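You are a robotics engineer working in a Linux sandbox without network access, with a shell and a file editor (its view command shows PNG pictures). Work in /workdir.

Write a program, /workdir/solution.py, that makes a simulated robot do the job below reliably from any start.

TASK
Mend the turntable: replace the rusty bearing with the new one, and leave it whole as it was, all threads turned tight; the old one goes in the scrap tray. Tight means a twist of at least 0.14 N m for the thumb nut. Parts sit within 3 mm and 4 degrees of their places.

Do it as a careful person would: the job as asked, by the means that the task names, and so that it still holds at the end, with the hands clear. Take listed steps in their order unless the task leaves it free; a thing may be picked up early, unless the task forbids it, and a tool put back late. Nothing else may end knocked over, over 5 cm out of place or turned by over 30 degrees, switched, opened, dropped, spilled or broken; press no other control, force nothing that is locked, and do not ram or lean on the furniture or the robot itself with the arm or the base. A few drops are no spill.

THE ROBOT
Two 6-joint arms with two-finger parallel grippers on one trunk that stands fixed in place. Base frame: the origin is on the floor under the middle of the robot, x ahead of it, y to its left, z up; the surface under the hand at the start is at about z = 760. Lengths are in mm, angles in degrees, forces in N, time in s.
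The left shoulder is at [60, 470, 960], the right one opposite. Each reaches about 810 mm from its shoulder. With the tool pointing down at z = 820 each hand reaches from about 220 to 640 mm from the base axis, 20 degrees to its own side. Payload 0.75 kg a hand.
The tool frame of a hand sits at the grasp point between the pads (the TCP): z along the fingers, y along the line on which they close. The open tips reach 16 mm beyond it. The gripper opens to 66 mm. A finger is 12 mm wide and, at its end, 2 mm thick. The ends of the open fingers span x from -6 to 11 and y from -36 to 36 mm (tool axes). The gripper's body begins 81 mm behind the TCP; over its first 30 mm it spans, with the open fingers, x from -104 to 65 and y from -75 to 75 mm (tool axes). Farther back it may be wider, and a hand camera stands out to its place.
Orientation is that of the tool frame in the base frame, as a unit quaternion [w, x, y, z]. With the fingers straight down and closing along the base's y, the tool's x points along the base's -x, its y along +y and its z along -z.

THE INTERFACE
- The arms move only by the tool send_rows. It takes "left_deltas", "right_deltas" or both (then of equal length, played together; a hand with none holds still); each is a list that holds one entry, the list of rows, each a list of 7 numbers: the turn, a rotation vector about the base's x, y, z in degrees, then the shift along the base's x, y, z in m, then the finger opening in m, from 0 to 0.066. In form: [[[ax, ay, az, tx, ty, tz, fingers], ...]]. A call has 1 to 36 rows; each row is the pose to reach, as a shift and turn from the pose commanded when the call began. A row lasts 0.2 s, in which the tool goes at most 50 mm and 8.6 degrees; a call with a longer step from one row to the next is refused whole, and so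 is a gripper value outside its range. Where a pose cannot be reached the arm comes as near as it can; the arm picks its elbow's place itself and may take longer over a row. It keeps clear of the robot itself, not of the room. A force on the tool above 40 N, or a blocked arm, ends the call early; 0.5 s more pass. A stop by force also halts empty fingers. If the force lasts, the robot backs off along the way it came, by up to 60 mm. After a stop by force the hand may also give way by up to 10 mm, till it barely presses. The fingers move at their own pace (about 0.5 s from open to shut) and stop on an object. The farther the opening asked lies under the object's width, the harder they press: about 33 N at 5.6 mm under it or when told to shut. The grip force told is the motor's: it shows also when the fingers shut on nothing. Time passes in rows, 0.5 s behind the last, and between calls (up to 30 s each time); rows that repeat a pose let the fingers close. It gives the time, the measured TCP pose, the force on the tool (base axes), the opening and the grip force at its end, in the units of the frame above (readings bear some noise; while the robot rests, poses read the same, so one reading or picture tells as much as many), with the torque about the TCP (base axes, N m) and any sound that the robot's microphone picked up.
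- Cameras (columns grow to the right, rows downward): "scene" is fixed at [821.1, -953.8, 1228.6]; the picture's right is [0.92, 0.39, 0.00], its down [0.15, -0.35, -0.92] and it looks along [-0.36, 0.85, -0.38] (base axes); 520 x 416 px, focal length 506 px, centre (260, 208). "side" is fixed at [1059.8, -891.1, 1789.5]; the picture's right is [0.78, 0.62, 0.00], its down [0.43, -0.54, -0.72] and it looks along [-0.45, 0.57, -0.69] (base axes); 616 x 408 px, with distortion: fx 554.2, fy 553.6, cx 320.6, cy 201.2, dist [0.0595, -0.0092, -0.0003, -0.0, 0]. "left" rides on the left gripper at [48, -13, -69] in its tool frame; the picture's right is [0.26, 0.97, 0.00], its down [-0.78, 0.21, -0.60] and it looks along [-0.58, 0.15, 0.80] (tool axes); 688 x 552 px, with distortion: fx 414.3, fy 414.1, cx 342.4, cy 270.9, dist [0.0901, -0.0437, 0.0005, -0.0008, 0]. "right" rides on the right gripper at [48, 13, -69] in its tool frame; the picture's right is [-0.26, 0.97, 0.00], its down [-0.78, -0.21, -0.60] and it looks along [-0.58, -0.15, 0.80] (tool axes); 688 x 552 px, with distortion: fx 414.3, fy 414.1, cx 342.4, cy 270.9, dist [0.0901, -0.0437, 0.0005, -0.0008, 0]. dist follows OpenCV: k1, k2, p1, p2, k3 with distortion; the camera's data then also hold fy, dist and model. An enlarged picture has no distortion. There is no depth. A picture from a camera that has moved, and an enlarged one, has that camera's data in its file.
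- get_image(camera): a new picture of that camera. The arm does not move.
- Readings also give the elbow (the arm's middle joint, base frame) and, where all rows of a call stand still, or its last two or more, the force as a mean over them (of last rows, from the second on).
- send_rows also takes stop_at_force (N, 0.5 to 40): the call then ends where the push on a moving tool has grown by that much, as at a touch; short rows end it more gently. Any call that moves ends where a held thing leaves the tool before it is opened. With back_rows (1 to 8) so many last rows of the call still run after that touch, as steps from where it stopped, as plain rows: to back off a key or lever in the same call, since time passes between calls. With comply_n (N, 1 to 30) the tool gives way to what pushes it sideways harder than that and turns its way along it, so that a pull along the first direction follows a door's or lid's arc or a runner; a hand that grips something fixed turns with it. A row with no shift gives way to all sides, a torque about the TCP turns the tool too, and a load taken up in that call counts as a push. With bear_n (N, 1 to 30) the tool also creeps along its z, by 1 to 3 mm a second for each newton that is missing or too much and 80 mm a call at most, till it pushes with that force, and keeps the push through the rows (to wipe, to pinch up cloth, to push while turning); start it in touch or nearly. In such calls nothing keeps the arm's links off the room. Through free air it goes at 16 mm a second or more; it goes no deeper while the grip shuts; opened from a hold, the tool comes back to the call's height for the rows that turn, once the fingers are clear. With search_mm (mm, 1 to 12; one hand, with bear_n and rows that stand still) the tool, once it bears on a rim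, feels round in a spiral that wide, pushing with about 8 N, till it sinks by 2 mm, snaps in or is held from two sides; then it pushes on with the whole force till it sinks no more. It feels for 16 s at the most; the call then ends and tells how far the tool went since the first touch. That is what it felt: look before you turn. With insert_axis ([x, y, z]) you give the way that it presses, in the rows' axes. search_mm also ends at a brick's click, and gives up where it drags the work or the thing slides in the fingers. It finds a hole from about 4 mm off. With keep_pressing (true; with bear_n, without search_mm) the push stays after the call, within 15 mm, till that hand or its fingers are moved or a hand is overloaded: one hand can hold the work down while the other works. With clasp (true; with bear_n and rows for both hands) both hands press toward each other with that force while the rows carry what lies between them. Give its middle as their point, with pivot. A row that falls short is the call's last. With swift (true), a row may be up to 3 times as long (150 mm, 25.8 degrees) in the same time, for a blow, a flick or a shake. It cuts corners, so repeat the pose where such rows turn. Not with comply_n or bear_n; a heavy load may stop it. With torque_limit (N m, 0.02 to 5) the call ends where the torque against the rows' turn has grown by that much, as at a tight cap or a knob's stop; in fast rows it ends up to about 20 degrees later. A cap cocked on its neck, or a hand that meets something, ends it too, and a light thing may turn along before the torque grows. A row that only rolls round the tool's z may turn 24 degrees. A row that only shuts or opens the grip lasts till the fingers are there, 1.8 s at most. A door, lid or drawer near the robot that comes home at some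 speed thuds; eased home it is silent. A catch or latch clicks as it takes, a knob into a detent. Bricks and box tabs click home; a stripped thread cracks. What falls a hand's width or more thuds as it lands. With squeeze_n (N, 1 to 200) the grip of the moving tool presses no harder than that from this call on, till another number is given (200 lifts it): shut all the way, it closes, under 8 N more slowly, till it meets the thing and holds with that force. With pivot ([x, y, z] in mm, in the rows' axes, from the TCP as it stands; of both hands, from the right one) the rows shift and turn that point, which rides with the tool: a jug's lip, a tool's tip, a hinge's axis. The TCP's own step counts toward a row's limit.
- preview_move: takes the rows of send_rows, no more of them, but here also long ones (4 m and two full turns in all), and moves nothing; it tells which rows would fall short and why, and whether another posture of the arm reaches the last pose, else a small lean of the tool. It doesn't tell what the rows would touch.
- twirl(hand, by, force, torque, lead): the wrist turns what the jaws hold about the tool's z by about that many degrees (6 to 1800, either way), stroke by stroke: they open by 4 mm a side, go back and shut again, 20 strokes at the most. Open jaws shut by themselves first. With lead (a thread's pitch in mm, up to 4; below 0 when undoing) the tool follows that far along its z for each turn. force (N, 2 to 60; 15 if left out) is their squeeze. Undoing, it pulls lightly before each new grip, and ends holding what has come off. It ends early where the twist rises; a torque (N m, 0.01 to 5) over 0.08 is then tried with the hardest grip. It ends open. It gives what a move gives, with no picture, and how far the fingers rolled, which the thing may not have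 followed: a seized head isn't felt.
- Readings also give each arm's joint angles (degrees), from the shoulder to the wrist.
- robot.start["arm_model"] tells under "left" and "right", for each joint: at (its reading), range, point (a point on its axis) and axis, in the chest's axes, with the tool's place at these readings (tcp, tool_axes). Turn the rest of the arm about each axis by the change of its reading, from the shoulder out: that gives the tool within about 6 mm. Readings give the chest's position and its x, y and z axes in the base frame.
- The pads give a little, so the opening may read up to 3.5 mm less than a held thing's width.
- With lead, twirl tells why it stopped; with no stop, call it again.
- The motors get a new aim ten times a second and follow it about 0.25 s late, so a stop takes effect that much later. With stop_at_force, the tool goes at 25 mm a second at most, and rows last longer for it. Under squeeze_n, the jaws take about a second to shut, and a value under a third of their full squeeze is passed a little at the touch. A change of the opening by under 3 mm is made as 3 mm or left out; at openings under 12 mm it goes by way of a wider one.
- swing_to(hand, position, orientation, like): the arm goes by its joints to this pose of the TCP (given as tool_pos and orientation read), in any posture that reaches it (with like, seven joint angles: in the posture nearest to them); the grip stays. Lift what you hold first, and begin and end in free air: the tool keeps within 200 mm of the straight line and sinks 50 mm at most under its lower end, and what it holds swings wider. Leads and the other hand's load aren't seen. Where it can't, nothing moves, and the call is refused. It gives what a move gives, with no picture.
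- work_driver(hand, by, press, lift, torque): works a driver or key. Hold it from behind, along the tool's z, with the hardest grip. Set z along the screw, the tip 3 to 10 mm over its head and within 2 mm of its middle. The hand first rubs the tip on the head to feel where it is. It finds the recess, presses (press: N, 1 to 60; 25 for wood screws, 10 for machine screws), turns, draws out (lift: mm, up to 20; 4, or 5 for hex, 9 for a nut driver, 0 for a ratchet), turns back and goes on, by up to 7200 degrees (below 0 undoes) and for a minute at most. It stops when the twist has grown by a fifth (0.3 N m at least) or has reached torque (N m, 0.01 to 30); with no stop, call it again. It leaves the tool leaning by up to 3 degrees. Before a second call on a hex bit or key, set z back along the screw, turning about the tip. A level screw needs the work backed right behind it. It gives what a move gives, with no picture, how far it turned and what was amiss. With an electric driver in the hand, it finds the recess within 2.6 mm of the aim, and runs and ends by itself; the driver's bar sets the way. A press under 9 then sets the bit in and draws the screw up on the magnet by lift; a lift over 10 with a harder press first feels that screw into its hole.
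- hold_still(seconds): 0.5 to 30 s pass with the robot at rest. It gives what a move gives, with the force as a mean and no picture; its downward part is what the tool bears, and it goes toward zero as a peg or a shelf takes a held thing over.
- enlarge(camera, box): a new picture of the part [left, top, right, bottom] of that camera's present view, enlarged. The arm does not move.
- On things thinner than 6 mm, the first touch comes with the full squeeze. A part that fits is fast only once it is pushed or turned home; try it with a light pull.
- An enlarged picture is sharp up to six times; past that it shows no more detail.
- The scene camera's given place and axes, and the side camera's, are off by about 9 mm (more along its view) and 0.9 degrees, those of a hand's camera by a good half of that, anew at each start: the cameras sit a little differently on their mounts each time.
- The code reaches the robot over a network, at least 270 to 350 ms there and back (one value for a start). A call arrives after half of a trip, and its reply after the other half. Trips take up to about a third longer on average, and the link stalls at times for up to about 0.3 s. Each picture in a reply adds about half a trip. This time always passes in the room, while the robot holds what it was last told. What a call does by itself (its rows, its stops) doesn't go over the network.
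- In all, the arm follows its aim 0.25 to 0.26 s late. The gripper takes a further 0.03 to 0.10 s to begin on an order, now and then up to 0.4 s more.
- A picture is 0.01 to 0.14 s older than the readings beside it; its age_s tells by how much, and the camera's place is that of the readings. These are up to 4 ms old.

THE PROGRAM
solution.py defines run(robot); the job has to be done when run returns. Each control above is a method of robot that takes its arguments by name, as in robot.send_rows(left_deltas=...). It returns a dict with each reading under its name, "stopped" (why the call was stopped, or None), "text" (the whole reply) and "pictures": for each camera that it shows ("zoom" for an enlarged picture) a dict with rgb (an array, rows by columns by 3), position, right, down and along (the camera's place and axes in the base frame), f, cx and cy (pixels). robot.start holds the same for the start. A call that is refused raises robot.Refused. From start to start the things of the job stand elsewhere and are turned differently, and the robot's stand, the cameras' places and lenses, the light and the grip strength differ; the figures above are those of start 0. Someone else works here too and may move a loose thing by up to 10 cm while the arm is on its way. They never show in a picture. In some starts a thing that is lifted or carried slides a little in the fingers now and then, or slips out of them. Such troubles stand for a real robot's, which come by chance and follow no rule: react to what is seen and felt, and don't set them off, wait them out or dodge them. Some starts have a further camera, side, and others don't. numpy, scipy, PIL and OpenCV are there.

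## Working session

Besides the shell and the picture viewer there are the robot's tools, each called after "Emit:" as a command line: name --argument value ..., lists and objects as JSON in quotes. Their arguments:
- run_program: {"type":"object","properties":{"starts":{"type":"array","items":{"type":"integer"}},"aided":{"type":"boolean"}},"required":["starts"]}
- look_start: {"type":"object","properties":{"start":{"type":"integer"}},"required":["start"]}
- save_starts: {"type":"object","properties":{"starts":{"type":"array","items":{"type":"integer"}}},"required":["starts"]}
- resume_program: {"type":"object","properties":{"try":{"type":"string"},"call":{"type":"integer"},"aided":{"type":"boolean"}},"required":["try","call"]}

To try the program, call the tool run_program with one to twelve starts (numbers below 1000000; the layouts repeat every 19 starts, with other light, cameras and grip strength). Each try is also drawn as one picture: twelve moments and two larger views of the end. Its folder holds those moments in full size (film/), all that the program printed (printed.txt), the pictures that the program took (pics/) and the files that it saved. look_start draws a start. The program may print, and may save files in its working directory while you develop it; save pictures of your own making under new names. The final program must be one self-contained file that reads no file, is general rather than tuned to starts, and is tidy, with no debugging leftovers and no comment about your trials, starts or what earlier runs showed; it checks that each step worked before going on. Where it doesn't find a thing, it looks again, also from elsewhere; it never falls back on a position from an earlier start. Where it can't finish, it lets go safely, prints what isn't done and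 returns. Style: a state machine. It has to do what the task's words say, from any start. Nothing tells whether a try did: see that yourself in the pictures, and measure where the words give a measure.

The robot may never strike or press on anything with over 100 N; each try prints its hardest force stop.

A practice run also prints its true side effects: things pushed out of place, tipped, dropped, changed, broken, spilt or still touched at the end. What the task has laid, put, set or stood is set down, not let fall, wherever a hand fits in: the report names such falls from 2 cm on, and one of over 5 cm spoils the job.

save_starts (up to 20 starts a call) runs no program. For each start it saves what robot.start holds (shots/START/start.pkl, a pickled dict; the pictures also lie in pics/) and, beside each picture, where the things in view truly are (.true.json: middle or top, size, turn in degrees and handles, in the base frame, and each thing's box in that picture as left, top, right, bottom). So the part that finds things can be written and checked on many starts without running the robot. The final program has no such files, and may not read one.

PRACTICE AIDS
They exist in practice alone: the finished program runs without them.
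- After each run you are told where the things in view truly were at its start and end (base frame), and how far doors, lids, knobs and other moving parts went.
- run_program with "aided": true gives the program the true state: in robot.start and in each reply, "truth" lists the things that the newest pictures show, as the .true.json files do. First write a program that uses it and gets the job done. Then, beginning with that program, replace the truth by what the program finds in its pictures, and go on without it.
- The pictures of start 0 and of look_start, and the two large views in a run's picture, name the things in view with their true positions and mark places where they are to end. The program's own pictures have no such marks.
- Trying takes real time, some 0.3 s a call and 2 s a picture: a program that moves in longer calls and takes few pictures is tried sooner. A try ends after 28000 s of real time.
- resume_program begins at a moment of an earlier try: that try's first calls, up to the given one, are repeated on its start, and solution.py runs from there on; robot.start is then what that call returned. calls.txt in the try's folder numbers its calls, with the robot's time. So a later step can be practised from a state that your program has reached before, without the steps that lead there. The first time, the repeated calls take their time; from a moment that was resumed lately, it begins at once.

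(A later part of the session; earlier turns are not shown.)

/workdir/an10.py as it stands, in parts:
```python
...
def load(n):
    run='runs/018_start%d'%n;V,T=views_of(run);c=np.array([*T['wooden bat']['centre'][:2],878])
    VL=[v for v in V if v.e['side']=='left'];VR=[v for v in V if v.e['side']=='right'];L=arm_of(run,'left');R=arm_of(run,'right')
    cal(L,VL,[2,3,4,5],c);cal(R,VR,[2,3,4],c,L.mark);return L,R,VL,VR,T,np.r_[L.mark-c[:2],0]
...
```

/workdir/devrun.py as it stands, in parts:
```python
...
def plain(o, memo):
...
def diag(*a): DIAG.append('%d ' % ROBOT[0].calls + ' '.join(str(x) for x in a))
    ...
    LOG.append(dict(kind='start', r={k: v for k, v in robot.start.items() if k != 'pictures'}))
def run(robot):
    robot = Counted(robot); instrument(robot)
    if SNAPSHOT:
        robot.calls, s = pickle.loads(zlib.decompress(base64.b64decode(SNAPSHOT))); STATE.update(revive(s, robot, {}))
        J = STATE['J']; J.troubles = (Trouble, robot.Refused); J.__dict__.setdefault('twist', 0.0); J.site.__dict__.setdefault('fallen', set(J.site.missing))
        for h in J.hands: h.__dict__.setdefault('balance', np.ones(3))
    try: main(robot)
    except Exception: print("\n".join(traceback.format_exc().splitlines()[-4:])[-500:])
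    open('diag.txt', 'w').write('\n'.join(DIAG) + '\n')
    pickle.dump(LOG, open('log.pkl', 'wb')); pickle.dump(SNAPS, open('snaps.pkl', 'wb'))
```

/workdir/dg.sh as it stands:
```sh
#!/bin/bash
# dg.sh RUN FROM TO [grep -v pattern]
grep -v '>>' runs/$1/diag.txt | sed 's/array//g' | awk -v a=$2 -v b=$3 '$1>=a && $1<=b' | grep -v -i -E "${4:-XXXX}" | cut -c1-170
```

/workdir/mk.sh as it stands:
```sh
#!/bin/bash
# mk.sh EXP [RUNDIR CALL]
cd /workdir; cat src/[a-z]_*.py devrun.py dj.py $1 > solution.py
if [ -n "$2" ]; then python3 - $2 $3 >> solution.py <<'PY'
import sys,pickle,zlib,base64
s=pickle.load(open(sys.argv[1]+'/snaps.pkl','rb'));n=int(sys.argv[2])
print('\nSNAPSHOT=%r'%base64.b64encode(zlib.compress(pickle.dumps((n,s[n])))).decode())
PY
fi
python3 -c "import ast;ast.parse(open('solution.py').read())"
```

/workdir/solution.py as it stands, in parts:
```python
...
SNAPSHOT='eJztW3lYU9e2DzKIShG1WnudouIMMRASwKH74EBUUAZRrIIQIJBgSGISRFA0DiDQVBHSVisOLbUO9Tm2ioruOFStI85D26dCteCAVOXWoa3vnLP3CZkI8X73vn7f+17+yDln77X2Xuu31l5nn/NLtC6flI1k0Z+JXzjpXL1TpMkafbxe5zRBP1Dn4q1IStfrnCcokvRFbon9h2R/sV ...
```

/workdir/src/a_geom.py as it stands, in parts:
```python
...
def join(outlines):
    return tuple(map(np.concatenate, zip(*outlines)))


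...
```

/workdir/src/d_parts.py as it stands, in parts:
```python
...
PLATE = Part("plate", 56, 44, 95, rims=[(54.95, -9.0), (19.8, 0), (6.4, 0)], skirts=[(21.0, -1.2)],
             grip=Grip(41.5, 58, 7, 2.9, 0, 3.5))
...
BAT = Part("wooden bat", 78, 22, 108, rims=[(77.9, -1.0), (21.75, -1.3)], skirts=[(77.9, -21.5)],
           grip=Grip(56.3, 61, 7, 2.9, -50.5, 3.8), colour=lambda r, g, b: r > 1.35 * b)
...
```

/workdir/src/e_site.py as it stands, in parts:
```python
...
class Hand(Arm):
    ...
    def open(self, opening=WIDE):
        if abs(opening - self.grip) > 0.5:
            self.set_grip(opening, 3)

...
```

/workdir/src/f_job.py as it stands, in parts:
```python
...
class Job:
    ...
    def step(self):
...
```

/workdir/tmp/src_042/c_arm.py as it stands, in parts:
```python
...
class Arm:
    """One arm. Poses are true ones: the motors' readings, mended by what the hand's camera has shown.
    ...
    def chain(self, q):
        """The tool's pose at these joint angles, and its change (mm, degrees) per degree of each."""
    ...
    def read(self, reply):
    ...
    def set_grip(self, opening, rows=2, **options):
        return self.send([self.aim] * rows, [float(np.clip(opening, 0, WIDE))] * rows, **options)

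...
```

Emit:
resume_program --try "037_start71" --call 417 --aided true

```text
start 71: the program ran to its end; ended at 999 s after 224 calls; force stops 0; side effects: none; picture: runs/043_start71/film.png
truly, at the start (base frame, mm): turntable foot middle [396.0, 140.0, 824.0], turned -122.0 degrees; new bearing middle [428.0, -28.0, 776.0], turned 178.0 degrees; turntable plate middle [396.0, 140.0, 843.0], turned -122.0 degrees; wooden bat middle [396.0, 140.0, 867.0], turned -122.0 degrees; thumb nut middle [396.0, 140.0, 872.0], turned -122.0 degrees; rusty bearing middle [396.0, 140.0, 816.0], turned -122.0 degrees; whirler scrap top [522.0, -35.0, 774.0], turned -89.0 degrees; scrap tray middle [522.0, -35.0, 783.0], turned -89.0 degrees; repair board middle [459.0, 189.0, 778.0], turned -89.0 degrees; turntable leaflet middle [448.0, -365.0, 893.0], turned -94.0 degrees
truly, at the end (base frame, mm): turntable foot middle [397.0, 138.0, 824.0], turned -122.0 degrees; new bearing middle [398.0, 138.0, 816.0], turned 163.0 degrees; turntable plate middle [397.0, 138.0, 843.0], turned -127.0 degrees; wooden bat middle [397.0, 138.0, 867.0], turned -121.0 degrees; thumb nut middle [397.0, 138.0, 872.0], turned -99.0 degrees; rusty bearing middle [521.0, -34.0, 780.0], turned -134.0 degrees; whirler scrap top [523.0, -36.0, 774.0], turned -89.0 degrees; turntable leaflet middle [448.0, -365.0, 893.0], turned -94.0 degrees
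The turntable is mended, with a twist of 0.24 N m on its thumb nut.
```

```bash
cd /workdir; ./dg.sh 043_start71 417 480 'hop|fits' | head -40
```

```text
417 ===== PLATE_ON
421  travel left [397.91 201.56 996.91] yaw -55 err [ 2.18 -0.83  1.8  -0.09 -0.54 -0.13]
423  travel left [453.67 218.33 889.47] yaw -33 err [-0.21  0.84  1.85  0.05  0.26 -0.2 ]
426  travel left [408.06 147.35 922.  ] yaw -15 err [ 0.17  0.04 -1.43 -0.24 -0.26 -0.15]
427 sight left foot [405.31 148.02 877.06] ax [ 0.1  -0.01] d [9.31 9.02 0.06] true (([396., 139., 877.]), 0)
429  travel left [477.89 272.84 895.04] yaw -15 err [-2.02  0.7  -1.82  0.79 -0.29 -0.06]
430 sight left plate [458.18 215.73 816.08] ax [ 9.62 34.06] d [ 10.18  23.73 -45.92] true (([448., 192., 862.]), 38)
431  travel left [466.01 232.81 839.65] yaw -15 err [ 0.2  -0.99  1.85  0.14 -0.42 -0.31]
432 sight left plate [458.3  215.39 815.74] ax [ 9.57 34.02] d [ 10.3   23.39 -46.26] true (([448., 192., 862.]), 38)
440 hold plate [ 3.13 -0.05  7.68] ax [0.03 0.14] world ax [ 9.49 34.02] d [ 10.49  24.2  -46.  ] true (([448., 192., 875.]), 38) w 41.0
440 took plate left e2 lean 0 yaw -15 to [405.26 148.1  865.  ] -15
443  travel left [408.35 147.25 941.68] yaw -15 err [ 0.28 -1.4   2.04 -0.27 -0.49 -0.14]
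444 hold plate [ 3.07 -0.04  7.93] ax [ 0.25 -0.01] world ax [-0.69  0.19] d [ 8.32  9.2  -1.49] true (([397., 137., 937.]), 1) w 41.0
463 descend left -0.4669103397584422
468 sight left plate [405.45 147.51 865.  ] ax [0.04 0.06] d [8.45 9.51 0.  ] true (([397., 138., 865.]), 0)
470  travel left [399.49 153.08 941.55] yaw -43 err [-0.31  0.55 -0.05 -0.37 -0.24  0.19]
472 sight left plate [405.74 147.37 865.02] ax [-0.06 -0.11] d [8.74 9.37 0.02] true (([397., 138., 865.]), 0)
472 ===== NUT_ON
473  travel left [404.17 148.95 920.04] yaw -45 err [ 0.17 -1.02  3.09 -0.11  0.05 -0.13]
474 sight left plate [405.46 147.31 865.01] ax [-0.04 -0.04] d [8.46 9.31 0.01] true (([397., 138., 865.]), 0)
476  travel left [361.01 294.48 877.87] yaw -60 err [ 0.41  0.94  0.91 -0.21 -0.52  0.01]
477 sight left thumb nut [368.09 282.06 780.8 ] ax [-0.54 -0.21] d [ 6.09  8.06 -1.2 ] true (([362., 274., 782.]), 0)
478  travel left [366.97 283.99 811.34] yaw -60 err [ 2.27  1.32 -1.18 -0.03 -0.28 -0.26]
479 sight left thumb nut [367.84 281.6  781.16] ax [-0.46 -0.12] d [ 5.84  7.6  -0.84] true (([362., 274., 782.]), 0)
```

```bash
cd /workdir && cat > e21.py <<'EOF'
# whole job; bat and plate are dropped once in each state, at a random row of the carry
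import random
def main(robot):
    J=STATE.get('J') or Job(robot);STATE['J']=J;marks=[];step=Job.step;rng=random.Random(str(robot.start['left_tool_pos'])+'SEED');left={}
    def step2(self):
        SNAPS[robot.calls]=plain(STATE,{});marks.append('%s@%d'%(J.state.name,robot.calls));diag('=====',J.state.name);step(self)
    Job.step=step2
    send=Arm.send
    def send2(self,aims,grips=None,**o):
        part=self.held
        if part in(BAT,PLATE) and grips is None and not o and not SNAPSHOT and J.failures==0:
            k=left.setdefault(J.state,rng.randrange(16));left[J.state]-=len(aims)
            if 0<=k<len(aims):
                z=(self.chain(aims[k]+self.offsets)[0]*self.hold).p
                send(self,aims[:k+1]+[aims[min(k+1,len(aims)-1)]],[0]*k+[min(part.grip.width+7,66)]*2);self.set_grip(self.grip,1);self.set_grip(0)
                print('DROP',part.name[:6],z.round(),'@%d'%robot.calls);diag('DROP',part.name,z);return 'dropped'
        return send(self,aims,grips,**o)
    Arm.send=send2
    try: J.run()
    finally: diag(*marks)
EOF
sed -i 's/^def run(robot):$/def print(*a):\n    import builtins\n    s = " ".join(map(str, a)).replace("Trouble while trying to ", "! ").replace(" slipped out of the fingers", " slipped"); diag("PRINT", s)\n    if not s.endswith("slipped"): builtins.print(s)\ndef run(robot):/' devrun.py; ./mk.sh e21.py
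```

```text
(no output)
```

Emit:
run_program --starts '[86,87,88,89,90,91]' --aided true

```text
start 86: the program ran to its end; ended at 820 s after 594 calls; force stops 0; side effects: whirler bat was dropped, not set down; whirler plate was dropped, not set down; picture: runs/044_start86/film.png
truly, at the start (base frame, mm): turntable foot middle [374.0, 111.0, 824.0], turned -118.0 degrees; new bearing middle [341.0, -71.0, 776.0], turned 42.0 degrees; turntable plate middle [374.0, 111.0, 843.0], turned -118.0 degrees; wooden bat middle [374.0, 111.0, 867.0], turned -118.0 degrees; thumb nut middle [374.0, 111.0, 872.0], turned -118.0 degrees; rusty bearing middle [374.0, 111.0, 816.0], turned -118.0 degrees; whirler scrap top [473.0, -86.0, 774.0], turned -89.0 degrees; repair board middle [409.0, 138.0, 778.0], turned -89.0 degrees; scrap tray middle [473.0, -86.0, 783.0], turned -89.0 degrees
truly, at the end (base frame, mm): turntable foot middle [374.0, 110.0, 824.0], turned -118.0 degrees; new bearing middle [374.0, 110.0, 816.0], turned 44.0 degrees; turntable plate middle [373.0, 110.0, 843.0], turned -118.0 degrees; wooden bat middle [375.0, 109.0, 867.0], turned -119.0 degrees; thumb nut middle [374.0, 110.0, 872.0], turned -120.0 degrees; rusty bearing middle [467.0, -87.0, 780.0], turned -117.0 degrees; whirler scrap top [473.0, -87.0, 774.0], turned -89.0 degrees; turntable leaflet middle [394.0, -446.0, 893.0], turned -89.0 degrees; repair board middle [409.0, 138.0, 778.0], turned -89.0 degrees
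DROP wooden [432. 278. 941.] @62
DROP plate [303. 396. 949.] @206
DROP plate [328. 301. 953.] @345
DROP wooden [419. 191. 954.] @538
The turntable is mended, with a twist of 0.38 N m on its thumb nut.

start 87: the program ran to its end; ended at 1099 s after 682 calls; force stops 0; side effects: none; picture: runs/044_start87/film.png
truly, at the start (base frame, mm): turntable foot middle [321.0, 14.0, 824.0], turned -53.0 degrees; new bearing middle [449.0, -39.0, 776.0], turned 47.0 degrees; turntable plate middle [321.0, 14.0, 843.0], turned -53.0 degrees; wooden bat middle [321.0, 14.0, 867.0], turned -53.0 degrees; thumb nut middle [321.0, 14.0, 872.0], turned -53.0 degrees; whirler scrap top [339.0, -159.0, 774.0], turned -21.0 degrees; scrap tray middle [339.0, -159.0, 783.0], turned -21.0 degrees; repair board middle [360.0, 27.0, 778.0], turned -91.0 degrees; turntable leaflet middle [332.0, -560.0, 893.0], turned -90.0 degrees; painted plate middle [649.0, -68.0, 771.0], turned -90.0 degrees; braided cord middle [633.0, -410.0, 766.0]
truly, at the end (base frame, mm): turntable foot middle [309.0, 15.0, 824.0], turned -64.0 degrees; new bearing middle [309.0, 15.0, 816.0], turned 51.0 degrees; turntable plate middle [309.0, 14.0, 843.0], turned -60.0 degrees; wooden bat middle [308.0, 13.0, 867.0], turned -55.0 degrees; thumb nut middle [309.0, 15.0, 872.0], turned -70.0 degrees; rusty bearing middle [340.0, -159.0, 780.0], turned -130.0 degrees; whirler scrap top [341.0, -158.0, 774.0], turned -21.0 degrees; scrap tray middle [341.0, -158.0, 783.0], turned -21.0 degrees; turntable leaflet middle [332.0, -560.0, 893.0], turned -90.0 degrees; repair board middle [360.0, 27.0, 778.0], turned -91.0 degrees
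DROP wooden [333.   6. 951.] @66
DROP plate [332.   6. 967.] @238
! put the rusty bearing in the scrap tray: the rusty bearing is not where it was
DROP plate [271. 149. 957.] @416
! tighten the thumb nut: the fingers came off the thumb nut
DROP wooden [337.  46. 940.] @616
The turntable is mended, with a twist of 0.23 N m on its thumb nut.

start 88: the program ran to its end; ended at 963 s after 629 calls; force stops 0; side effects: none; picture: runs/044_start88/film.png
truly, at the start (base frame, mm): turntable foot middle [395.0, 131.0, 824.0], turned -109.0 degrees; new bearing middle [260.0, -119.0, 776.0], turned 35.0 degrees; turntable plate middle [395.0, 131.0, 843.0], turned -109.0 degrees; wooden bat middle [395.0, 131.0, 867.0], turned -109.0 degrees; thumb nut middle [395.0, 131.0, 872.0], turned -109.0 degrees; rusty bearing middle [395.0, 131.0, 816.0], turned -109.0 degrees; whirler scrap top [417.0, -120.0, 774.0], turned -90.0 degrees; scrap tray middle [417.0, -120.0, 783.0], turned -90.0 degrees; repair board middle [359.0, 105.0, 778.0], turned -90.0 degrees; phone middle [609.0, 333.0, 765.0], turned -126.0 degrees
truly, at the end (base frame, mm): turntable foot middle [395.0, 131.0, 824.0], turned -109.0 degrees; new bearing middle [395.0, 131.0, 816.0], turned 38.0 degrees; turntable plate middle [395.0, 131.0, 843.0], turned -119.0 degrees; wooden bat middle [396.0, 131.0, 867.0], turned -109.0 degrees; thumb nut middle [395.0, 131.0, 872.0], turned -116.0 degrees; rusty bearing middle [417.0, -121.0, 780.0], turned -106.0 degrees; whirler scrap top [418.0, -120.0, 774.0], turned -90.0 degrees; turntable leaflet middle [345.0, -497.0, 893.0], turned -93.0 degrees; repair board middle [359.0, 105.0, 778.0], turned -90.0 degrees; scrap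 tray middle [418.0, -120.0, 783.0], turned -90.0 degrees
DROP wooden [415. 318. 833.] @66
DROP plate [262. 221. 846.] @218
DROP plate [361. 150. 953.] @380
DROP wooden [417. 315. 935.] @575
The turntable is mended, with a twist of 0.26 N m on its thumb nut.

start 89: the program ran to its end; ended at 911 s after 581 calls; force stops 0; side effects: none; picture: runs/044_start89/film.png
truly, at the start (base frame, mm): turntable foot middle [394.0, 60.0, 824.0], turned -93.0 degrees; new bearing middle [357.0, -68.0, 776.0], turned -37.0 degrees; turntable plate middle [394.0, 60.0, 843.0], turned -93.0 degrees; wooden bat middle [394.0, 60.0, 867.0], turned -93.0 degrees; thumb nut middle [394.0, 60.0, 872.0], turned -93.0 degrees; rusty bearing middle [394.0, 60.0, 816.0], turned -93.0 degrees; whirler scrap top [473.0, -147.0, 774.0], turned -88.0 degrees; repair board middle [407.0, 76.0, 778.0], turned -88.0 degrees; scrap tray middle [473.0, -147.0, 783.0], turned -88.0 degrees
truly, at the end (base frame, mm): turntable foot middle [394.0, 59.0, 824.0], turned -93.0 degrees; new bearing middle [394.0, 58.0, 816.0], turned 69.0 degrees; turntable plate middle [395.0, 58.0, 843.0], turned -92.0 degrees; wooden bat middle [437.0, 178.0, 797.0], turned -64.0 degrees; thumb nut middle [501.0, 207.0, 776.0], turned -89.0 degrees; rusty bearing middle [469.0, -146.0, 780.0], turned -168.0 degrees; whirler scrap top [473.0, -147.0, 774.0], turned -88.0 degrees; turntable leaflet middle [364.0, -547.0, 893.0], turned -89.0 degrees; repair board middle [407.0, 76.0, 778.0], turned -88.0 degrees
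DROP wooden [414. 129. 945.] @63
DROP plate [334. 210. 994.] @214
DROP plate [302. 247. 980.] @360
! put the thumb nut back: the thumb nut is not where it was
! put the thumb nut back: the thumb nut is nowhere to be seen
! put the thumb nut back: the thumb nut is nowhere to be seen
! put the thumb nut back: the thumb nut is nowhere to be seen
! put the thumb nut back: the thumb nut is nowhere to be seen
! put the thumb nut back: the thumb nut is nowhere to be seen
! put the thumb nut back: the thumb nut is nowhere to be seen
! put the thumb nut back: the thumb nut is nowhere to be seen
Not done: put the thumb nut back; tighten the thumb nut; put the bat back; check the work and clear the hands.

start 90: the program ran to its end; ended at 882 s after 627 calls; force stops 0; side effects: none; picture: runs/044_start90/film.png
truly, at the start (base frame, mm): turntable foot middle [396.0, 140.0, 824.0], turned -122.0 degrees; new bearing middle [428.0, -28.0, 776.0], turned 178.0 degrees; turntable plate middle [396.0, 140.0, 843.0], turned -122.0 degrees; wooden bat middle [396.0, 140.0, 867.0], turned -122.0 degrees; thumb nut middle [396.0, 140.0, 872.0], turned -122.0 degrees; rusty bearing middle [396.0, 140.0, 816.0], turned -122.0 degrees; whirler scrap top [522.0, -35.0, 774.0], turned -89.0 degrees; scrap tray middle [522.0, -35.0, 783.0], turned -89.0 degrees; repair board middle [460.0, 189.0, 778.0], turned -89.0 degrees; turntable leaflet middle [448.0, -365.0, 893.0], turned -94.0 degrees
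truly, at the end (base frame, mm): turntable foot middle [396.0, 139.0, 824.0], turned -122.0 degrees; new bearing middle [397.0, 139.0, 816.0], turned 147.0 degrees; turntable plate middle [397.0, 139.0, 843.0], turned -122.0 degrees; wooden bat middle [397.0, 138.0, 867.0], turned -120.0 degrees; thumb nut middle [396.0, 139.0, 872.0], turned -96.0 degrees; rusty bearing middle [521.0, -34.0, 780.0], turned -134.0 degrees; whirler scrap top [522.0, -35.0, 774.0], turned -89.0 degrees; turntable leaflet middle [448.0, -365.0, 893.0], turned -94.0 degrees
DROP wooden [514. 422. 928.] @64
DROP plate [430. 160. 949.] @207
! put the plate back: the plate is not where it was
DROP wooden [519. 423. 906.] @572
The turntable is mended, with a twist of 0.24 N m on its thumb nut.

start 91: the program ran to its end; ended at 883 s after 613 calls; force stops 0; side effects: none; picture: runs/044_start91/film.png
truly, at the start (base frame, mm): turntable foot middle [322.0, 88.0, 824.0], turned -129.0 degrees; new bearing middle [277.0, -77.0, 776.0], turned -90.0 degrees; turntable plate middle [322.0, 88.0, 843.0], turned -129.0 degrees; wooden bat middle [322.0, 88.0, 867.0], turned -129.0 degrees; thumb nut middle [322.0, 88.0, 872.0], turned -129.0 degrees; rusty bearing middle [322.0, 88.0, 816.0], turned -129.0 degrees; whirler scrap top [375.0, -103.0, 774.0], turned 171.0 degrees; scrap tray middle [375.0, -103.0, 783.0], turned 171.0 degrees; repair board middle [353.0, 92.0, 778.0], turned -90.0 degrees; phone middle [609.0, 333.0, 765.0], turned -126.0 degrees; painted plate middle [649.0, 33.0, 771.0], turned -90.0 degrees; palette middle [749.0, 192.0, 766.0], turned -52.0 degrees; plastic cup middle [824.0, 369.0, 820.0], turned -90.0 degrees
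truly, at the end (base frame, mm): turntable foot middle [322.0, 88.0, 824.0], turned -130.0 degrees; new bearing middle [322.0, 87.0, 816.0], turned -91.0 degrees; turntable plate middle [322.0, 87.0, 843.0], turned -131.0 degrees; wooden bat middle [323.0, 87.0, 867.0], turned -131.0 degrees; thumb nut middle [322.0, 88.0, 872.0], turned -100.0 degrees; rusty bearing middle [377.0, -102.0, 780.0], turned -175.0 degrees; whirler scrap top [375.0, -103.0, 774.0], turned 171.0 degrees; turntable leaflet middle [353.0, -454.0, 893.0], turned -91.0 degrees; repair board middle [353.0, 92.0, 778.0], turned -90.0 degrees; scrap tray middle [375.0, -103.0, 783.0], turned 171.0 degrees
DROP wooden [399. 327. 927.] @65
DROP plate [317. 118. 961.] @200
DROP plate [256. 226. 914.] @375
DROP wooden [388. 278. 931.] @559
The turntable is mended, with a twist of 0.26 N m on its thumb nut.
```

```bash
cd /workdir && grep -E "=====|DROP|PRINT|took|descend|>>|wring" runs/044_start86/diag.txt | sed 's/array//g' | cut -c1-150 | head -70
```

```text
0 ===== SURVEY
44 ===== BAT_OFF
58 took wooden bat left e5 lean 0 yaw -90 to [451.93 344.22 817.  ] -90
60    >> heard: thud
62 PRINT DROP wooden [432. 278. 941.] @62
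62 DROP wooden bat [431.82 277.71 941.15]
62 PRINT ! take the bat off: the wooden bat slipped
62 ===== BAT_OFF
69 ===== UNSCREW
160 ===== NUT_OFF
173 took thumb nut left e3 lean 0 yaw -45 to [291.02 276.33 782.  ] -15
182 descend left -0.22821684593498048
187 ===== PLATE_OFF
202 took plate left e1 lean 0 yaw -45 to [302.6  396.18 814.  ] -45
204    >> heard: thud
206 PRINT DROP plate [303. 396. 949.] @206
206 DROP plate [303.47 395.99 948.66]
206 PRINT ! take the plate off: the plate slipped
206 ===== PLATE_OFF
213 ===== OLD_OFF
231 took rusty bearing left e38 lean 0 yaw -60 to [297.35  -3.78 781.  ] -60
240 descend left -0.6365209783758701
262 took rusty bearing right e20 lean 8 yaw 0 to [464.07 -91.03 785.  ] 0
271 descend left 1.6200564787791336
276 ===== NEW_ON
293 took new bearing left e12 lean 16 yaw -60 to [364.54  97.47 821.  ] -60
317 descend left 0.3657480326158975
328 ===== PLATE_ON
341 took plate left e1 lean 0 yaw -45 to [364.15  98.4  865.  ] -45
343    >> heard: thud
345 PRINT DROP plate [328. 301. 953.] @345
345 DROP plate [327.87 301.02 952.52]
345 PRINT ! put the plate back: the plate slipped
345 ===== PLATE_ON
367 took plate left e1 lean 0 yaw -45 to [365.07  97.3  865.  ] -45
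389 descend left -0.18530202388649286
398 ===== NUT_ON
412 took thumb nut left e2 lean 0 yaw -15 to [365.54  97.02 878.  ] -45
421 descend left -0.21966639550475975
430 ===== TIGHTEN
496 wring 0.00
515 wring 0.38
520 ===== BAT_ON
534 took wooden bat left e7 lean 0 yaw -75 to [364.67  95.74 878.  ] -75
536    >> heard: thud
538 PRINT DROP wooden [419. 191. 954.] @538
538 DROP wooden bat [418.72 190.52 954.13]
538 PRINT ! put the bat back: the wooden bat slipped
538 ===== BAT_ON
560 took wooden bat left e2 lean 0 yaw -60 to [365.35  96.03 878.  ] -60
575 descend left -0.7607230989096934
584 ===== CHECK
594 PRINT The turntable is mended, with a twist of 0.38 N m on its thumb nut.
```

```bash
cd /workdir && cat > tt.py <<'EOF'
# tt.py RUN NAME... : changes of the true places over the pictures
import sys,pickle,numpy as np
L=pickle.load(open('runs/'+sys.argv[1]+'/log.pkl','rb'))
for n in sys.argv[2:]:
    last=None;out=[]
    for e in L:
        if e['kind']=='shot':
            for t in e['truth'] or []:
                if n in t['name'] and 'painted' not in t['name']:
                    c=np.array(t['centre']+[t.get('tilt',0)])
                    if last is None or np.abs(c-last).max()>5: out.append('%d:%s'%(e['call'],','.join('%d'%x for x in c)));last=c
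    print(n,*out)
EOF
python3 tt.py 044_start86 bat plate; python3 tt.py 044_start89 bat plate nut;  python3 tt.py 044_start87 foot bat plate nut
```

```text
bat 7:374,111,867,0 58:376,111,900,1 67:427,261,796,11 350:438,252,795,10 534:441,252,808,10 543:433,237,781,0 560:436,237,795,0 564:374,109,905,0 580:375,109,867,0
plate 7:374,111,843,0 202:374,110,910,0 211:310,385,792,0 341:311,384,806,0 350:323,340,792,0 367:324,340,805,0 371:374,109,914,1 394:374,110,843,0
bat 7:394,60,867,0 59:395,57,899,0 68:415,141,837,52 82:416,148,834,47 210:415,144,807,20 219:437,178,797,8
plate 7:394,60,843,0 210:393,59,908,1 219:300,251,792,0 356:301,250,805,0 365:300,250,792,0 385:301,249,805,0 389:393,59,907,0 412:395,58,843,0
nut 7:394,60,872,0 138:394,60,879,0 172:394,60,891,0 178:503,208,806,0 188:501,207,776,0
foot 7:321,14,824,0 577:309,15,824,0
bat 7:321,14,867,0 62:323,13,901,1 71:321,15,867,0 86:323,14,897,2 90:409,249,835,0 100:409,247,806,0 612:411,248,821,0 621:342,89,839,53 650:340,88,854,53 654:307,13,902,1 670:308,13,867,0
plate 7:321,14,843,0 235:322,14,911,0 243:322,14,843,0 261:322,13,910,0 265:258,161,822,0 275:258,160,792,0 412:259,159,806,1 421:287,144,792,0 436:288,143,806,0 440:320,14,913,0 464:322,13,843,0 577:309,15,843,0
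nut 7:321,14,872,0 150:321,14,878,0 200:321,15,892,0 205:251,290,805,1 215:250,289,776,0 482:251,287,790,0 485:321,10,897,1 495:322,13,879,0 564:321,14,873,0 577:309,15,872,0
```

```bash
cd /workdir && for r in runs/044_start* runs/042* runs/037* runs/043*; do echo "$r: $(grep -E ' DROP|heard|STOP|slipped' $r/diag.txt | grep -v -E 'PRINT DROP|torque' | sed -E 's/ +>> heard: / /; s/PRINT !.*: the / /; s/DROP ([a-z]+)[^[]*\[.* ([0-9]+)\.[0-9 ]*\]/\1@\2/' | cut -c1-60| tr '\n' ';')"; done; sed -n '55,64p;200,208p' runs/044_start86/calls.txt | tr '\n' ';'; ls runs/044_start86 runs/040_start75; for r in 044_start86 044_start87 044_start88 044_start89 044_start91; do python3 - $r <<'EOF'
import sys,pickle
L=pickle.load(open('runs/'+sys.argv[1]+'/log.pkl','rb'));print(sys.argv[1],[round(e['r']['left_gripper_force']) for e in L if e['kind']=='swing' and e['load']>3][::12])
EOF
done
```

```text
runs/044_start86: 60 thud;62 wooden@941;62  wooden bat slipped;204 thud;206 plate@948;206  plate slipped;343 thud;345 plate@952;345  plate slipped;536 thud;538 wooden@954;538  wooden bat slipped;
runs/044_start87: 66 wooden@950;66  wooden bat slipped;238 plate@967;238  plate slipped;414 thud;416 plate@957;416  plate slipped;616 wooden@940;616  wooden bat slipped;
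runs/044_start88: 66 wooden@832;66  wooden bat slipped;216 thud;218 plate@845;218  plate slipped;380 plate@953;380  plate slipped;573 thud;575 wooden@935;575  wooden bat slipped;
runs/044_start89: 63 wooden@944;63  wooden bat slipped;214 plate@993;214  plate slipped;358 thud;360 plate@980;360  plate slipped;
runs/044_start90: 62 thud;64 wooden@928;64  wooden bat slipped;207 plate@949;207  plate slipped;291  rusty bearing slipped;572 wooden@905;572  wooden bat slipped;
runs/044_start91: 63 thud;65 wooden@927;65  wooden bat slipped;200 plate@960;200  plate slipped;375 plate@914;375  plate slipped;557 thud;559 wooden@931;559  wooden bat slipped;
runs/042_start75: 280 rusty@840;343 new@887;455 plate@919;609 thumb@894;749 wooden@898;
runs/037_start70: 184 thud;186 thumb@917;278 STOP stopped in row 8 (right hand): the held thing left ;305 thud;307 new@934;331 STOP stopped in row 5 (left hand): the held thing left t;
runs/037_start71: 174 thud;176 thumb@891;238 rusty@916;334 new@902;417 plate@973;
runs/043_start71: 
55 77.0 s swing_to;56 78.0 s swing_to;57 79.0 s swing_to;58 79.3 s get_image;59 80.6 s send_rows;60 83.2 s send_rows;61 84.2 s send_rows;62 85.8 s send_rows;63 86.8 s swing_to;64 88.4 s send_rows;200 298.6 s swing_to;201 299.6 s swing_to;202 299.9 s get_image;203 301.2 s send_rows;204 305.0 s send_rows;205 306.0 s send_rows;206 307.4 s send_rows;207 308.4 s swing_to;208 309.8 s send_rows;runs/040_start75:
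calls.txt
film
film.png
pics
printed.txt
solution.py

runs/044_start86:
calls.txt
diag.txt
film
film.png
log.pkl
pics
printed.txt
snaps.pkl
solution.py
044_start86 [32, 33, 32, 32]
044_start87 [33, 33, 33, 32, 34]
044_start88 [32, 32, 32, 32]
044_start89 [33, 33, 32]
044_start91 [32, 33, 33, 33, 33]
```

```bash
cd /workdir && ./dg.sh 044_start87 548 600 'fits|travel' | cut -c1-150; echo; ./dg.sh 044_start86 476 520 'fits|travel|hop' | cut -c1-150
```

```text
548   roll (7,) J6 -161.4 lead -0.60 M [-0.35 -0.09  0.08] Fz 4.6 None
551   roll () J6 161.5 lead 0.50 M [0.1  0.07 0.02] Fz -0.1 None
552 sight left thumb nut [328.71   9.11 879.72] ax [ 0.22 -0.22] d [ 7.71 -4.89 -0.28] true (([321.,  14., 880.]), 0)
552 nut height 1.72
552    foot [321.0, 14.0, 824.0] -52.0 nut yaw 170.0 w 38.1 gf 0.1
553   hop left [328.71   9.11 886.22] err [-0.04  0.41 -1.53  0.06  0.09 -0.06] Fz -3.7
554   hop left [328.71   9.11 886.22] err [ 0.61 -0.32  1.25 -0.05  0.02 -0.04] Fz -3.5
555   hop left [328.71   9.11 886.22] err [ 0.43  0.61 -0.66  0.06  0.07 -0.01] Fz 1.6
556   hop left [328.71   9.11 886.22] err [-0.25  0.3  -1.15  0.05  0.06 -0.1 ] Fz -1.5
558   HOP left [329.16   9.73 883.09] err [ 0.25  0.08  2.5  -0.05 -0.04  0.02] Fz 10.0
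560   roll (7,) J6 -161.3 lead -0.70 M [-0.38 -0.05  0.04] Fz 4.3 None
563   roll () J6 161.4 lead 0.60 M [-0.24 -0.11 -0.01] Fz -3.6 None
564 sight left thumb nut [328.26   8.75 878.64] ax [ 0.19 -0.18] d [ 7.26 -5.25 -0.36] true (([321.,  14., 879.]), 0)
564 nut height 0.64
564    foot [321.0, 14.0, 824.0] -53.0 nut yaw -149.0 w 38.5 gf 0.1
566   HOP left [329.39   7.84 882.71] err [ 0.24 -0.12  2.48 -0.06 -0.04  0.11] Fz 9.6
568   roll (7,) J6 -161.3 lead -0.70 M [0.16 0.16 0.04] Fz 3.1 None
568 PRINT ! tighten the thumb nut: the fingers came off the thumb nut
568 ===== TIGHTEN
571   HOP left [327.1    1.09 893.39] err [-0.41 -0.57  0.52  0.07  0.13 -0.04] Fz -7.5
572   HOP left [327.1    1.09 904.18] err [-0.03 -1.    0.84 -0.18 -0.12 -0.08] Fz -6.0
573   HOP left [327.1    1.09 914.97] err [-0.15 -0.66  0.74 -0.18 -0.12 -0.09] Fz -6.5
577 sight left thumb nut [316.16   8.21 877.02] ax [-4.59  9.13] d [ 7.16 -6.79 -0.98] true (([309.,  15., 878.]), 0)
579 sight left thumb nut [317.06   8.5  877.09] ax [-1.07  1.22] d [ 8.06 -6.5  -0.91] true (([309.,  15., 878.]), 0)
580   hop left [317.06   8.5  897.09] err [-0.77 -0.27 -0.28 -0.12 -0.02  0.09] Fz -1.4
581   hop left [317.06   8.5  897.09] err [-0.3  -0.51 -0.1  -0.13 -0.    0.13] Fz -1.2
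582   HOP left [317.06   8.5  888.34] err [-0.36  0.67 -1.42  0.27  0.1   0.13] Fz 2.4
583   HOP left [317.06   8.5  883.59] err [ 0.2  -0.16 -0.72  0.24  0.08  0.13] Fz 5.0
585   roll () J6 161.4 lead 0.60 M [0.18 0.22 0.02] Fz 0.8 None
586 sight left thumb nut [315.96  10.06 877.07] ax [ 0.31 -0.27] d [ 6.96 -4.94 -0.93] true (([309.,  15., 878.]), 0)
586 nut height -0.93
586    foot [309.0, 15.0, 824.0] -64.0 nut yaw -65.0 w 38.1 gf 0.1
587   hop left [315.96  10.06 883.57] err [ 0.56 -0.42  0.17  0.07 -0.02 -0.06] Fz -0.9
589   HOP left [316.57  10.09 881.47] err [ 0.18  0.03  2.82 -0.2  -0.12  0.01] Fz 10.5
590 STOP stopped in row 2 (left hand): the torque grew by the amount asked; the commanded pose is now the measured one
590   roll (7,) J6 159.9 lead -0.05 M [ 0.15  0.02 -0.28] Fz 1.4 stopped in row 2 (left hand): the torque grew by the amount asked; the commanded pose
593 wring 0.23
596   HOP left [316.76  10.03 895.87] err [ 0.23 -0.83  0.71 -0.03 -0.01 -0.02] Fz -6.7
597   HOP left [316.76  10.03 907.62] err [ 0.22 -0.71  0.86  0.03  0.02 -0.01] Fz -6.3
598 sight left thumb nut [315.63   9.46 877.79] ax [ 0.62 -0.27] d [ 6.63 -5.54 -0.21] true (([309.,  15., 878.]), 0)
598 ===== BAT_ON

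481   roll (7,) J6 -161.5 lead -0.50 M [-0.21 -0.15  0.05] Fz 6.8 None
484   roll () J6 161.5 lead 0.50 M [-0.24 -0.11  0.03] Fz -1.8 None
485 sight left thumb nut [363.55  97.2  878.83] ax [ 0.21 -0.04] d [-10.45 -12.8   -1.17] true (([374., 110., 880.]), 0)
485 nut height 0.83
485    foot [374.0, 110.0, 824.0] -118.0 nut yaw 80.0 w 38.0 gf 0.1
490   roll (7,) J6 -161.4 lead -0.60 M [0.03 0.05 0.08] Fz 4.9 None
496 wring 0.00
499   roll () J6 161.4 lead 0.60 M [-0.02  0.13  0.03] Fz -1.7 None
500 sight left thumb nut [363.74  97.3  878.22] ax [-0.33  0.2 ] d [-10.26 -12.7   -0.78] true (([374., 110., 879.]), 0)
500 nut height 0.22
500    foot [374.0, 110.0, 824.0] -118.0 nut yaw 104.0 w 38.0 gf 0.0
506 STOP stopped in row 32 (left hand): the torque grew by the amount asked; the commanded pose is now the measured one
506   roll (7,) J6 -51.0 lead -0.08 M [ 0.19  0.27 -0.04] Fz 2.9 stopped in row 32 (left hand): the torque grew by the amount asked; the commanded pos
515 wring 0.38
520 sight left thumb nut [364.67  95.74 877.18] ax [0.09 0.4 ] d [ -9.33 -14.26  -0.82] true (([374., 110., 878.]), 0)
520 ===== BAT_ON
```

```bash
cd /workdir && cat > wr.py <<'EOF'
# wr.py RUNDIRS : the wring's steps (J6, Mz)
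import sys,pickle,numpy as np
for run in sys.argv[1:]:
    L=pickle.load(open(run+'/log.pkl','rb'));D=open(run+'/diag.txt').read().splitlines()
    for c in [int(l.split()[0]) for l in D if ' wring' in l]:
        a=max(e['call'] for e in L if e['kind']=='rows' and e['call']<c)
        W=[e for e in L if e['kind'] in('swing','rows') and a<=e['call']<=c]
        print(run[5:],c,'J6 %.0f'%W[0]['q'][5],*['%.1f:%.2f'%(e['q'][5]-W[0]['q'][5],e['r'][e['side']+'_moment'][2]) for e in W])
EOF
python3 wr.py runs/044_start* runs/036_start6*
```

```text
044_start86 496 J6 -162 0.0:0.02 -2.6:0.03 -4.8:0.09 -7.5:0.04 -9.7:0.06 -12.3:0.03
044_start86 515 J6 -51 0.0:0.02 -2.2:0.20 -4.4:0.25 -6.4:0.24 -8.0:0.23 -9.8:0.26 -11.5:0.22 -12.7:0.43
044_start87 593 J6 160 0.0:0.08 -2.1:0.28
044_start88 548 J6 -68 0.0:0.00 -2.2:0.17 -4.3:0.18 -6.3:0.13 -8.0:0.23 -10.0:0.21 -11.9:0.27 -14.1:0.24 -15.7:0.31
044_start90 538 J6 -162 0.0:0.06 -2.6:0.04 -5.1:0.06 -7.7:0.03 -10.3:0.09
044_start90 548 J6 -42 0.0:0.16 -2.0:0.29
044_start91 536 J6 -53 0.0:0.10 -2.2:0.17 -4.4:0.23 -6.5:0.22 -8.2:0.25 -10.2:0.21 -12.3:0.27 -14.1:0.31
036_start60 501 J6 -162 0.0:0.03 -2.6:0.08 -5.1:0.06 -7.5:0.08 -9.9:0.08 -12.3:0.09
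036_start60 514 J6 -59 0.0:0.01 -1.9:0.25 -3.7:0.21 -5.4:0.25 -6.9:0.29
036_start61 472 J6 -80 0.0:0.01 -1.7:0.30
036_start62 483 J6 -162 0.0:0.09 -2.6:0.09 -5.0:0.07 -7.5:0.03 -9.8:0.10 -12.2:0.09
036_start62 496 J6 -43 0.0:-0.02 -1.8:0.30
036_start63 472 J6 -162 0.0:0.05 -2.7:0.06 -5.3:0.07 -8.0:0.03 -10.9:0.07
036_start63 486 J6 -70 0.0:0.11 -2.4:0.21 -4.6:0.21 -6.8:0.22 -9.0:0.28
036_start64 524 J6 -81 0.0:-0.04 -1.9:0.24 -3.8:0.26 -5.7:0.28
036_start66 467 J6 -162 0.0:0.10 -2.4:0.06 -5.0:0.06 -7.6:0.05 -10.2:0.02
036_start66 481 J6 -43 0.0:-0.05 -2.2:0.24 -4.1:0.18 -6.1:0.25 -8.0:0.26 -9.9:0.31
036_start67 505 J6 -162 0.0:0.03 -2.6:0.04 -5.2:-0.03 -7.8:0.00 -10.6:0.03
036_start67 523 J6 -55 0.0:-0.02 -1.9:0.19 -3.9:0.24 -5.6:0.22 -7.3:0.24 -9.1:0.27 -11.1:0.25 -12.8:0.24 -14.0:0.37
036_start68 460 J6 -162 0.0:0.05 -2.6:0.03 -5.2:0.00 -7.8:0.06 -10.1:0.03
036_start68 475 J6 -55 0.0:0.02 -1.9:0.19 -3.8:0.18 -6.1:0.23 -8.3:0.21 -10.0:0.26 -11.7:0.31
036_start69 508 J6 -162 0.0:0.08 -2.5:0.04 -5.0:0.06 -7.3:0.09 -9.7:0.03 -12.1:0.03
036_start69 522 J6 -57 0.0:0.04 -1.9:0.22 -3.8:0.28
```

```bash
cd /workdir && cat > an30.py <<'EOF'
import sys,glob,pickle,numpy as np
X=[];last=[]
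for run in sorted(glob.glob('runs/03[1-7]_*')+glob.glob('runs/04[1-4]_*')):
    try: L=pickle.load(open(run+'/log.pkl','rb'));D=open(run+'/diag.txt').read().splitlines()
    except Exception: continue
    for c in [int(l.split()[0]) for l in D if ' wring' in l]:
        a=max(e['call'] for e in L if e['kind']=='rows' and e['call']<c)
        W=[(e['q'][5]-e['aims'][0][5],e['r'][e['side']+'_moment'][2],abs(e['q'][5])>160 and e['q'][5]<0) for e in L if e['kind']=='swing' and a<e['call']<=c]
        X+=W
        if W and W[-1][1]>.24: last.append((max(w[0] for w in W),W[-1][1],run[5:]))
X=np.array(X);print(len(X))
for lo in np.arange(0.1,2,.15):
    m=(X[:,0]>=lo)&(X[:,0]<lo+.15)
    if m.any(): print('lead %.2f n %d moment %.3f sd %.3f'%(X[m,0].mean(),m.sum(),X[m,1].mean(),X[m,1].std()))
f=X[X[:,2]>0];f=f[f[:,1]<.14];print('free: lead %.2f sd %.2f, moment %.3f sd %.3f corr %.2f'%(f[:,0].mean(),f[:,0].std(),f[:,1].mean(),f[:,1].std(),np.corrcoef(f[:,0],f[:,1])[0,1]))
print(*['%.2f/%.2f'%x[:2] for x in sorted(last)])
EOF
python3 an30.py; cat e18.py
```

```text
271
lead 0.18 n 5 moment 0.046 sd 0.019
lead 0.37 n 21 moment 0.042 sd 0.039
lead 0.45 n 39 moment 0.054 sd 0.036
lead 0.64 n 24 moment 0.090 sd 0.055
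lead 0.77 n 42 moment 0.165 sd 0.068
lead 0.94 n 30 moment 0.238 sd 0.036
lead 1.08 n 47 moment 0.249 sd 0.040
lead 1.23 n 29 moment 0.251 sd 0.040
lead 1.32 n 25 moment 0.243 sd 0.039
lead 1.50 n 3 moment 0.300 sd 0.014
lead 1.70 n 2 moment 0.355 sd 0.005
lead 1.80 n 2 moment 0.400 sd 0.030
free: lead 0.49 sd 0.17, moment 0.054 sd 0.031 corr 0.46
0.80/0.28 0.90/0.28 1.00/0.29 1.00/0.34 1.00/0.30 1.00/0.30 1.10/0.29 1.10/0.28 1.10/0.29 1.10/0.28 1.10/0.28 1.10/0.29 1.10/0.31 1.20/0.29 1.20/0.30 1.20/0.29 1.20/0.30 1.20/0.34 1.20/0.30 1.20/0.30 1.30/0.32 1.30/0.31 1.30/0.28 1.30/0.30 1.30/0.29 1.30/0.28 1.30/0.31 1.30/0.28 1.40/0.31 1.40/0.30 1.50/0.29 1.50/0.32 1.50/0.29 1.70/0.35 1.70/0.36 1.80/0.43 1.80/0.37
def main(robot):
    J=STATE['J'];h=J.use(J.main);h.friction[[0,2,3,4,5]]=[.14,.38,.12,.12,.22]
    def foot():
        t=truth(robot.shot,'turntable foot');return '(%d %d %d)'%(*t['centre'][:2],t['yaw'])
    out=[];st=Hand.stroke;wr=Hand.wring;wb=Hand.wind_back
    def st2(s,way,sq,*a,**k):
        r=st(s,way,sq,*a,**k);out.append('%s%.0f%s'%({5:'L',17:'M',200:'F'}[sq],s.level()-J.site.places[NUT].p[2],'!%d'%s.q[5] if r else ''));return r
    def wr2(s):
        n=len(LOG);r=wr(s);out.append('W '+' '.join('%.2f'%e['r']['left_moment'][2] for e in LOG[n:] if e['kind']=='swing'));return r
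    def wb2(s,way):
        r=wb(s,way);out.append('h%.1f'%r+(foot() if foot()!=wb2.last else ''));wb2.last=foot();return r
    wb2.last=''
    Hand.stroke,Hand.wring,Hand.wind_back=st2,wr2,wb2
    for n in range(8):
        globals()['LEAN_IN']=(1.5,4)[n%2];out.append('in%.1f'%LEAN_IN)
        try: J.tighten()
        except Trouble as t: out.append(str(t))
        h.reach_round(NUT,h.radial(J.site.seat(NUT)),0);h.wind_back(1)
        h.settle(tool_at(J.site.places[NUT].p,h.yaw_of(h.pose),h.hold),0.8);h.shut(NUT);m=[]
        for k in range(3):
            h.swing(np.append(h.neutral(h.q)[:5],h.q[5]+3));m.append(-h.moment[2])
        out.append('B '+' '.join('%.2f'%x for x in m))
        h.wind_back(1);h.stroke(1,FIRM);h.wind_back(1);h.stroke(1,LIGHT);h.wind_back(1);h.stroke(1,LIGHT);h.wind_back(1);h.stroke(1,LIGHT);h.release(NUT)
        print(' '.join(out));out.clear()
```

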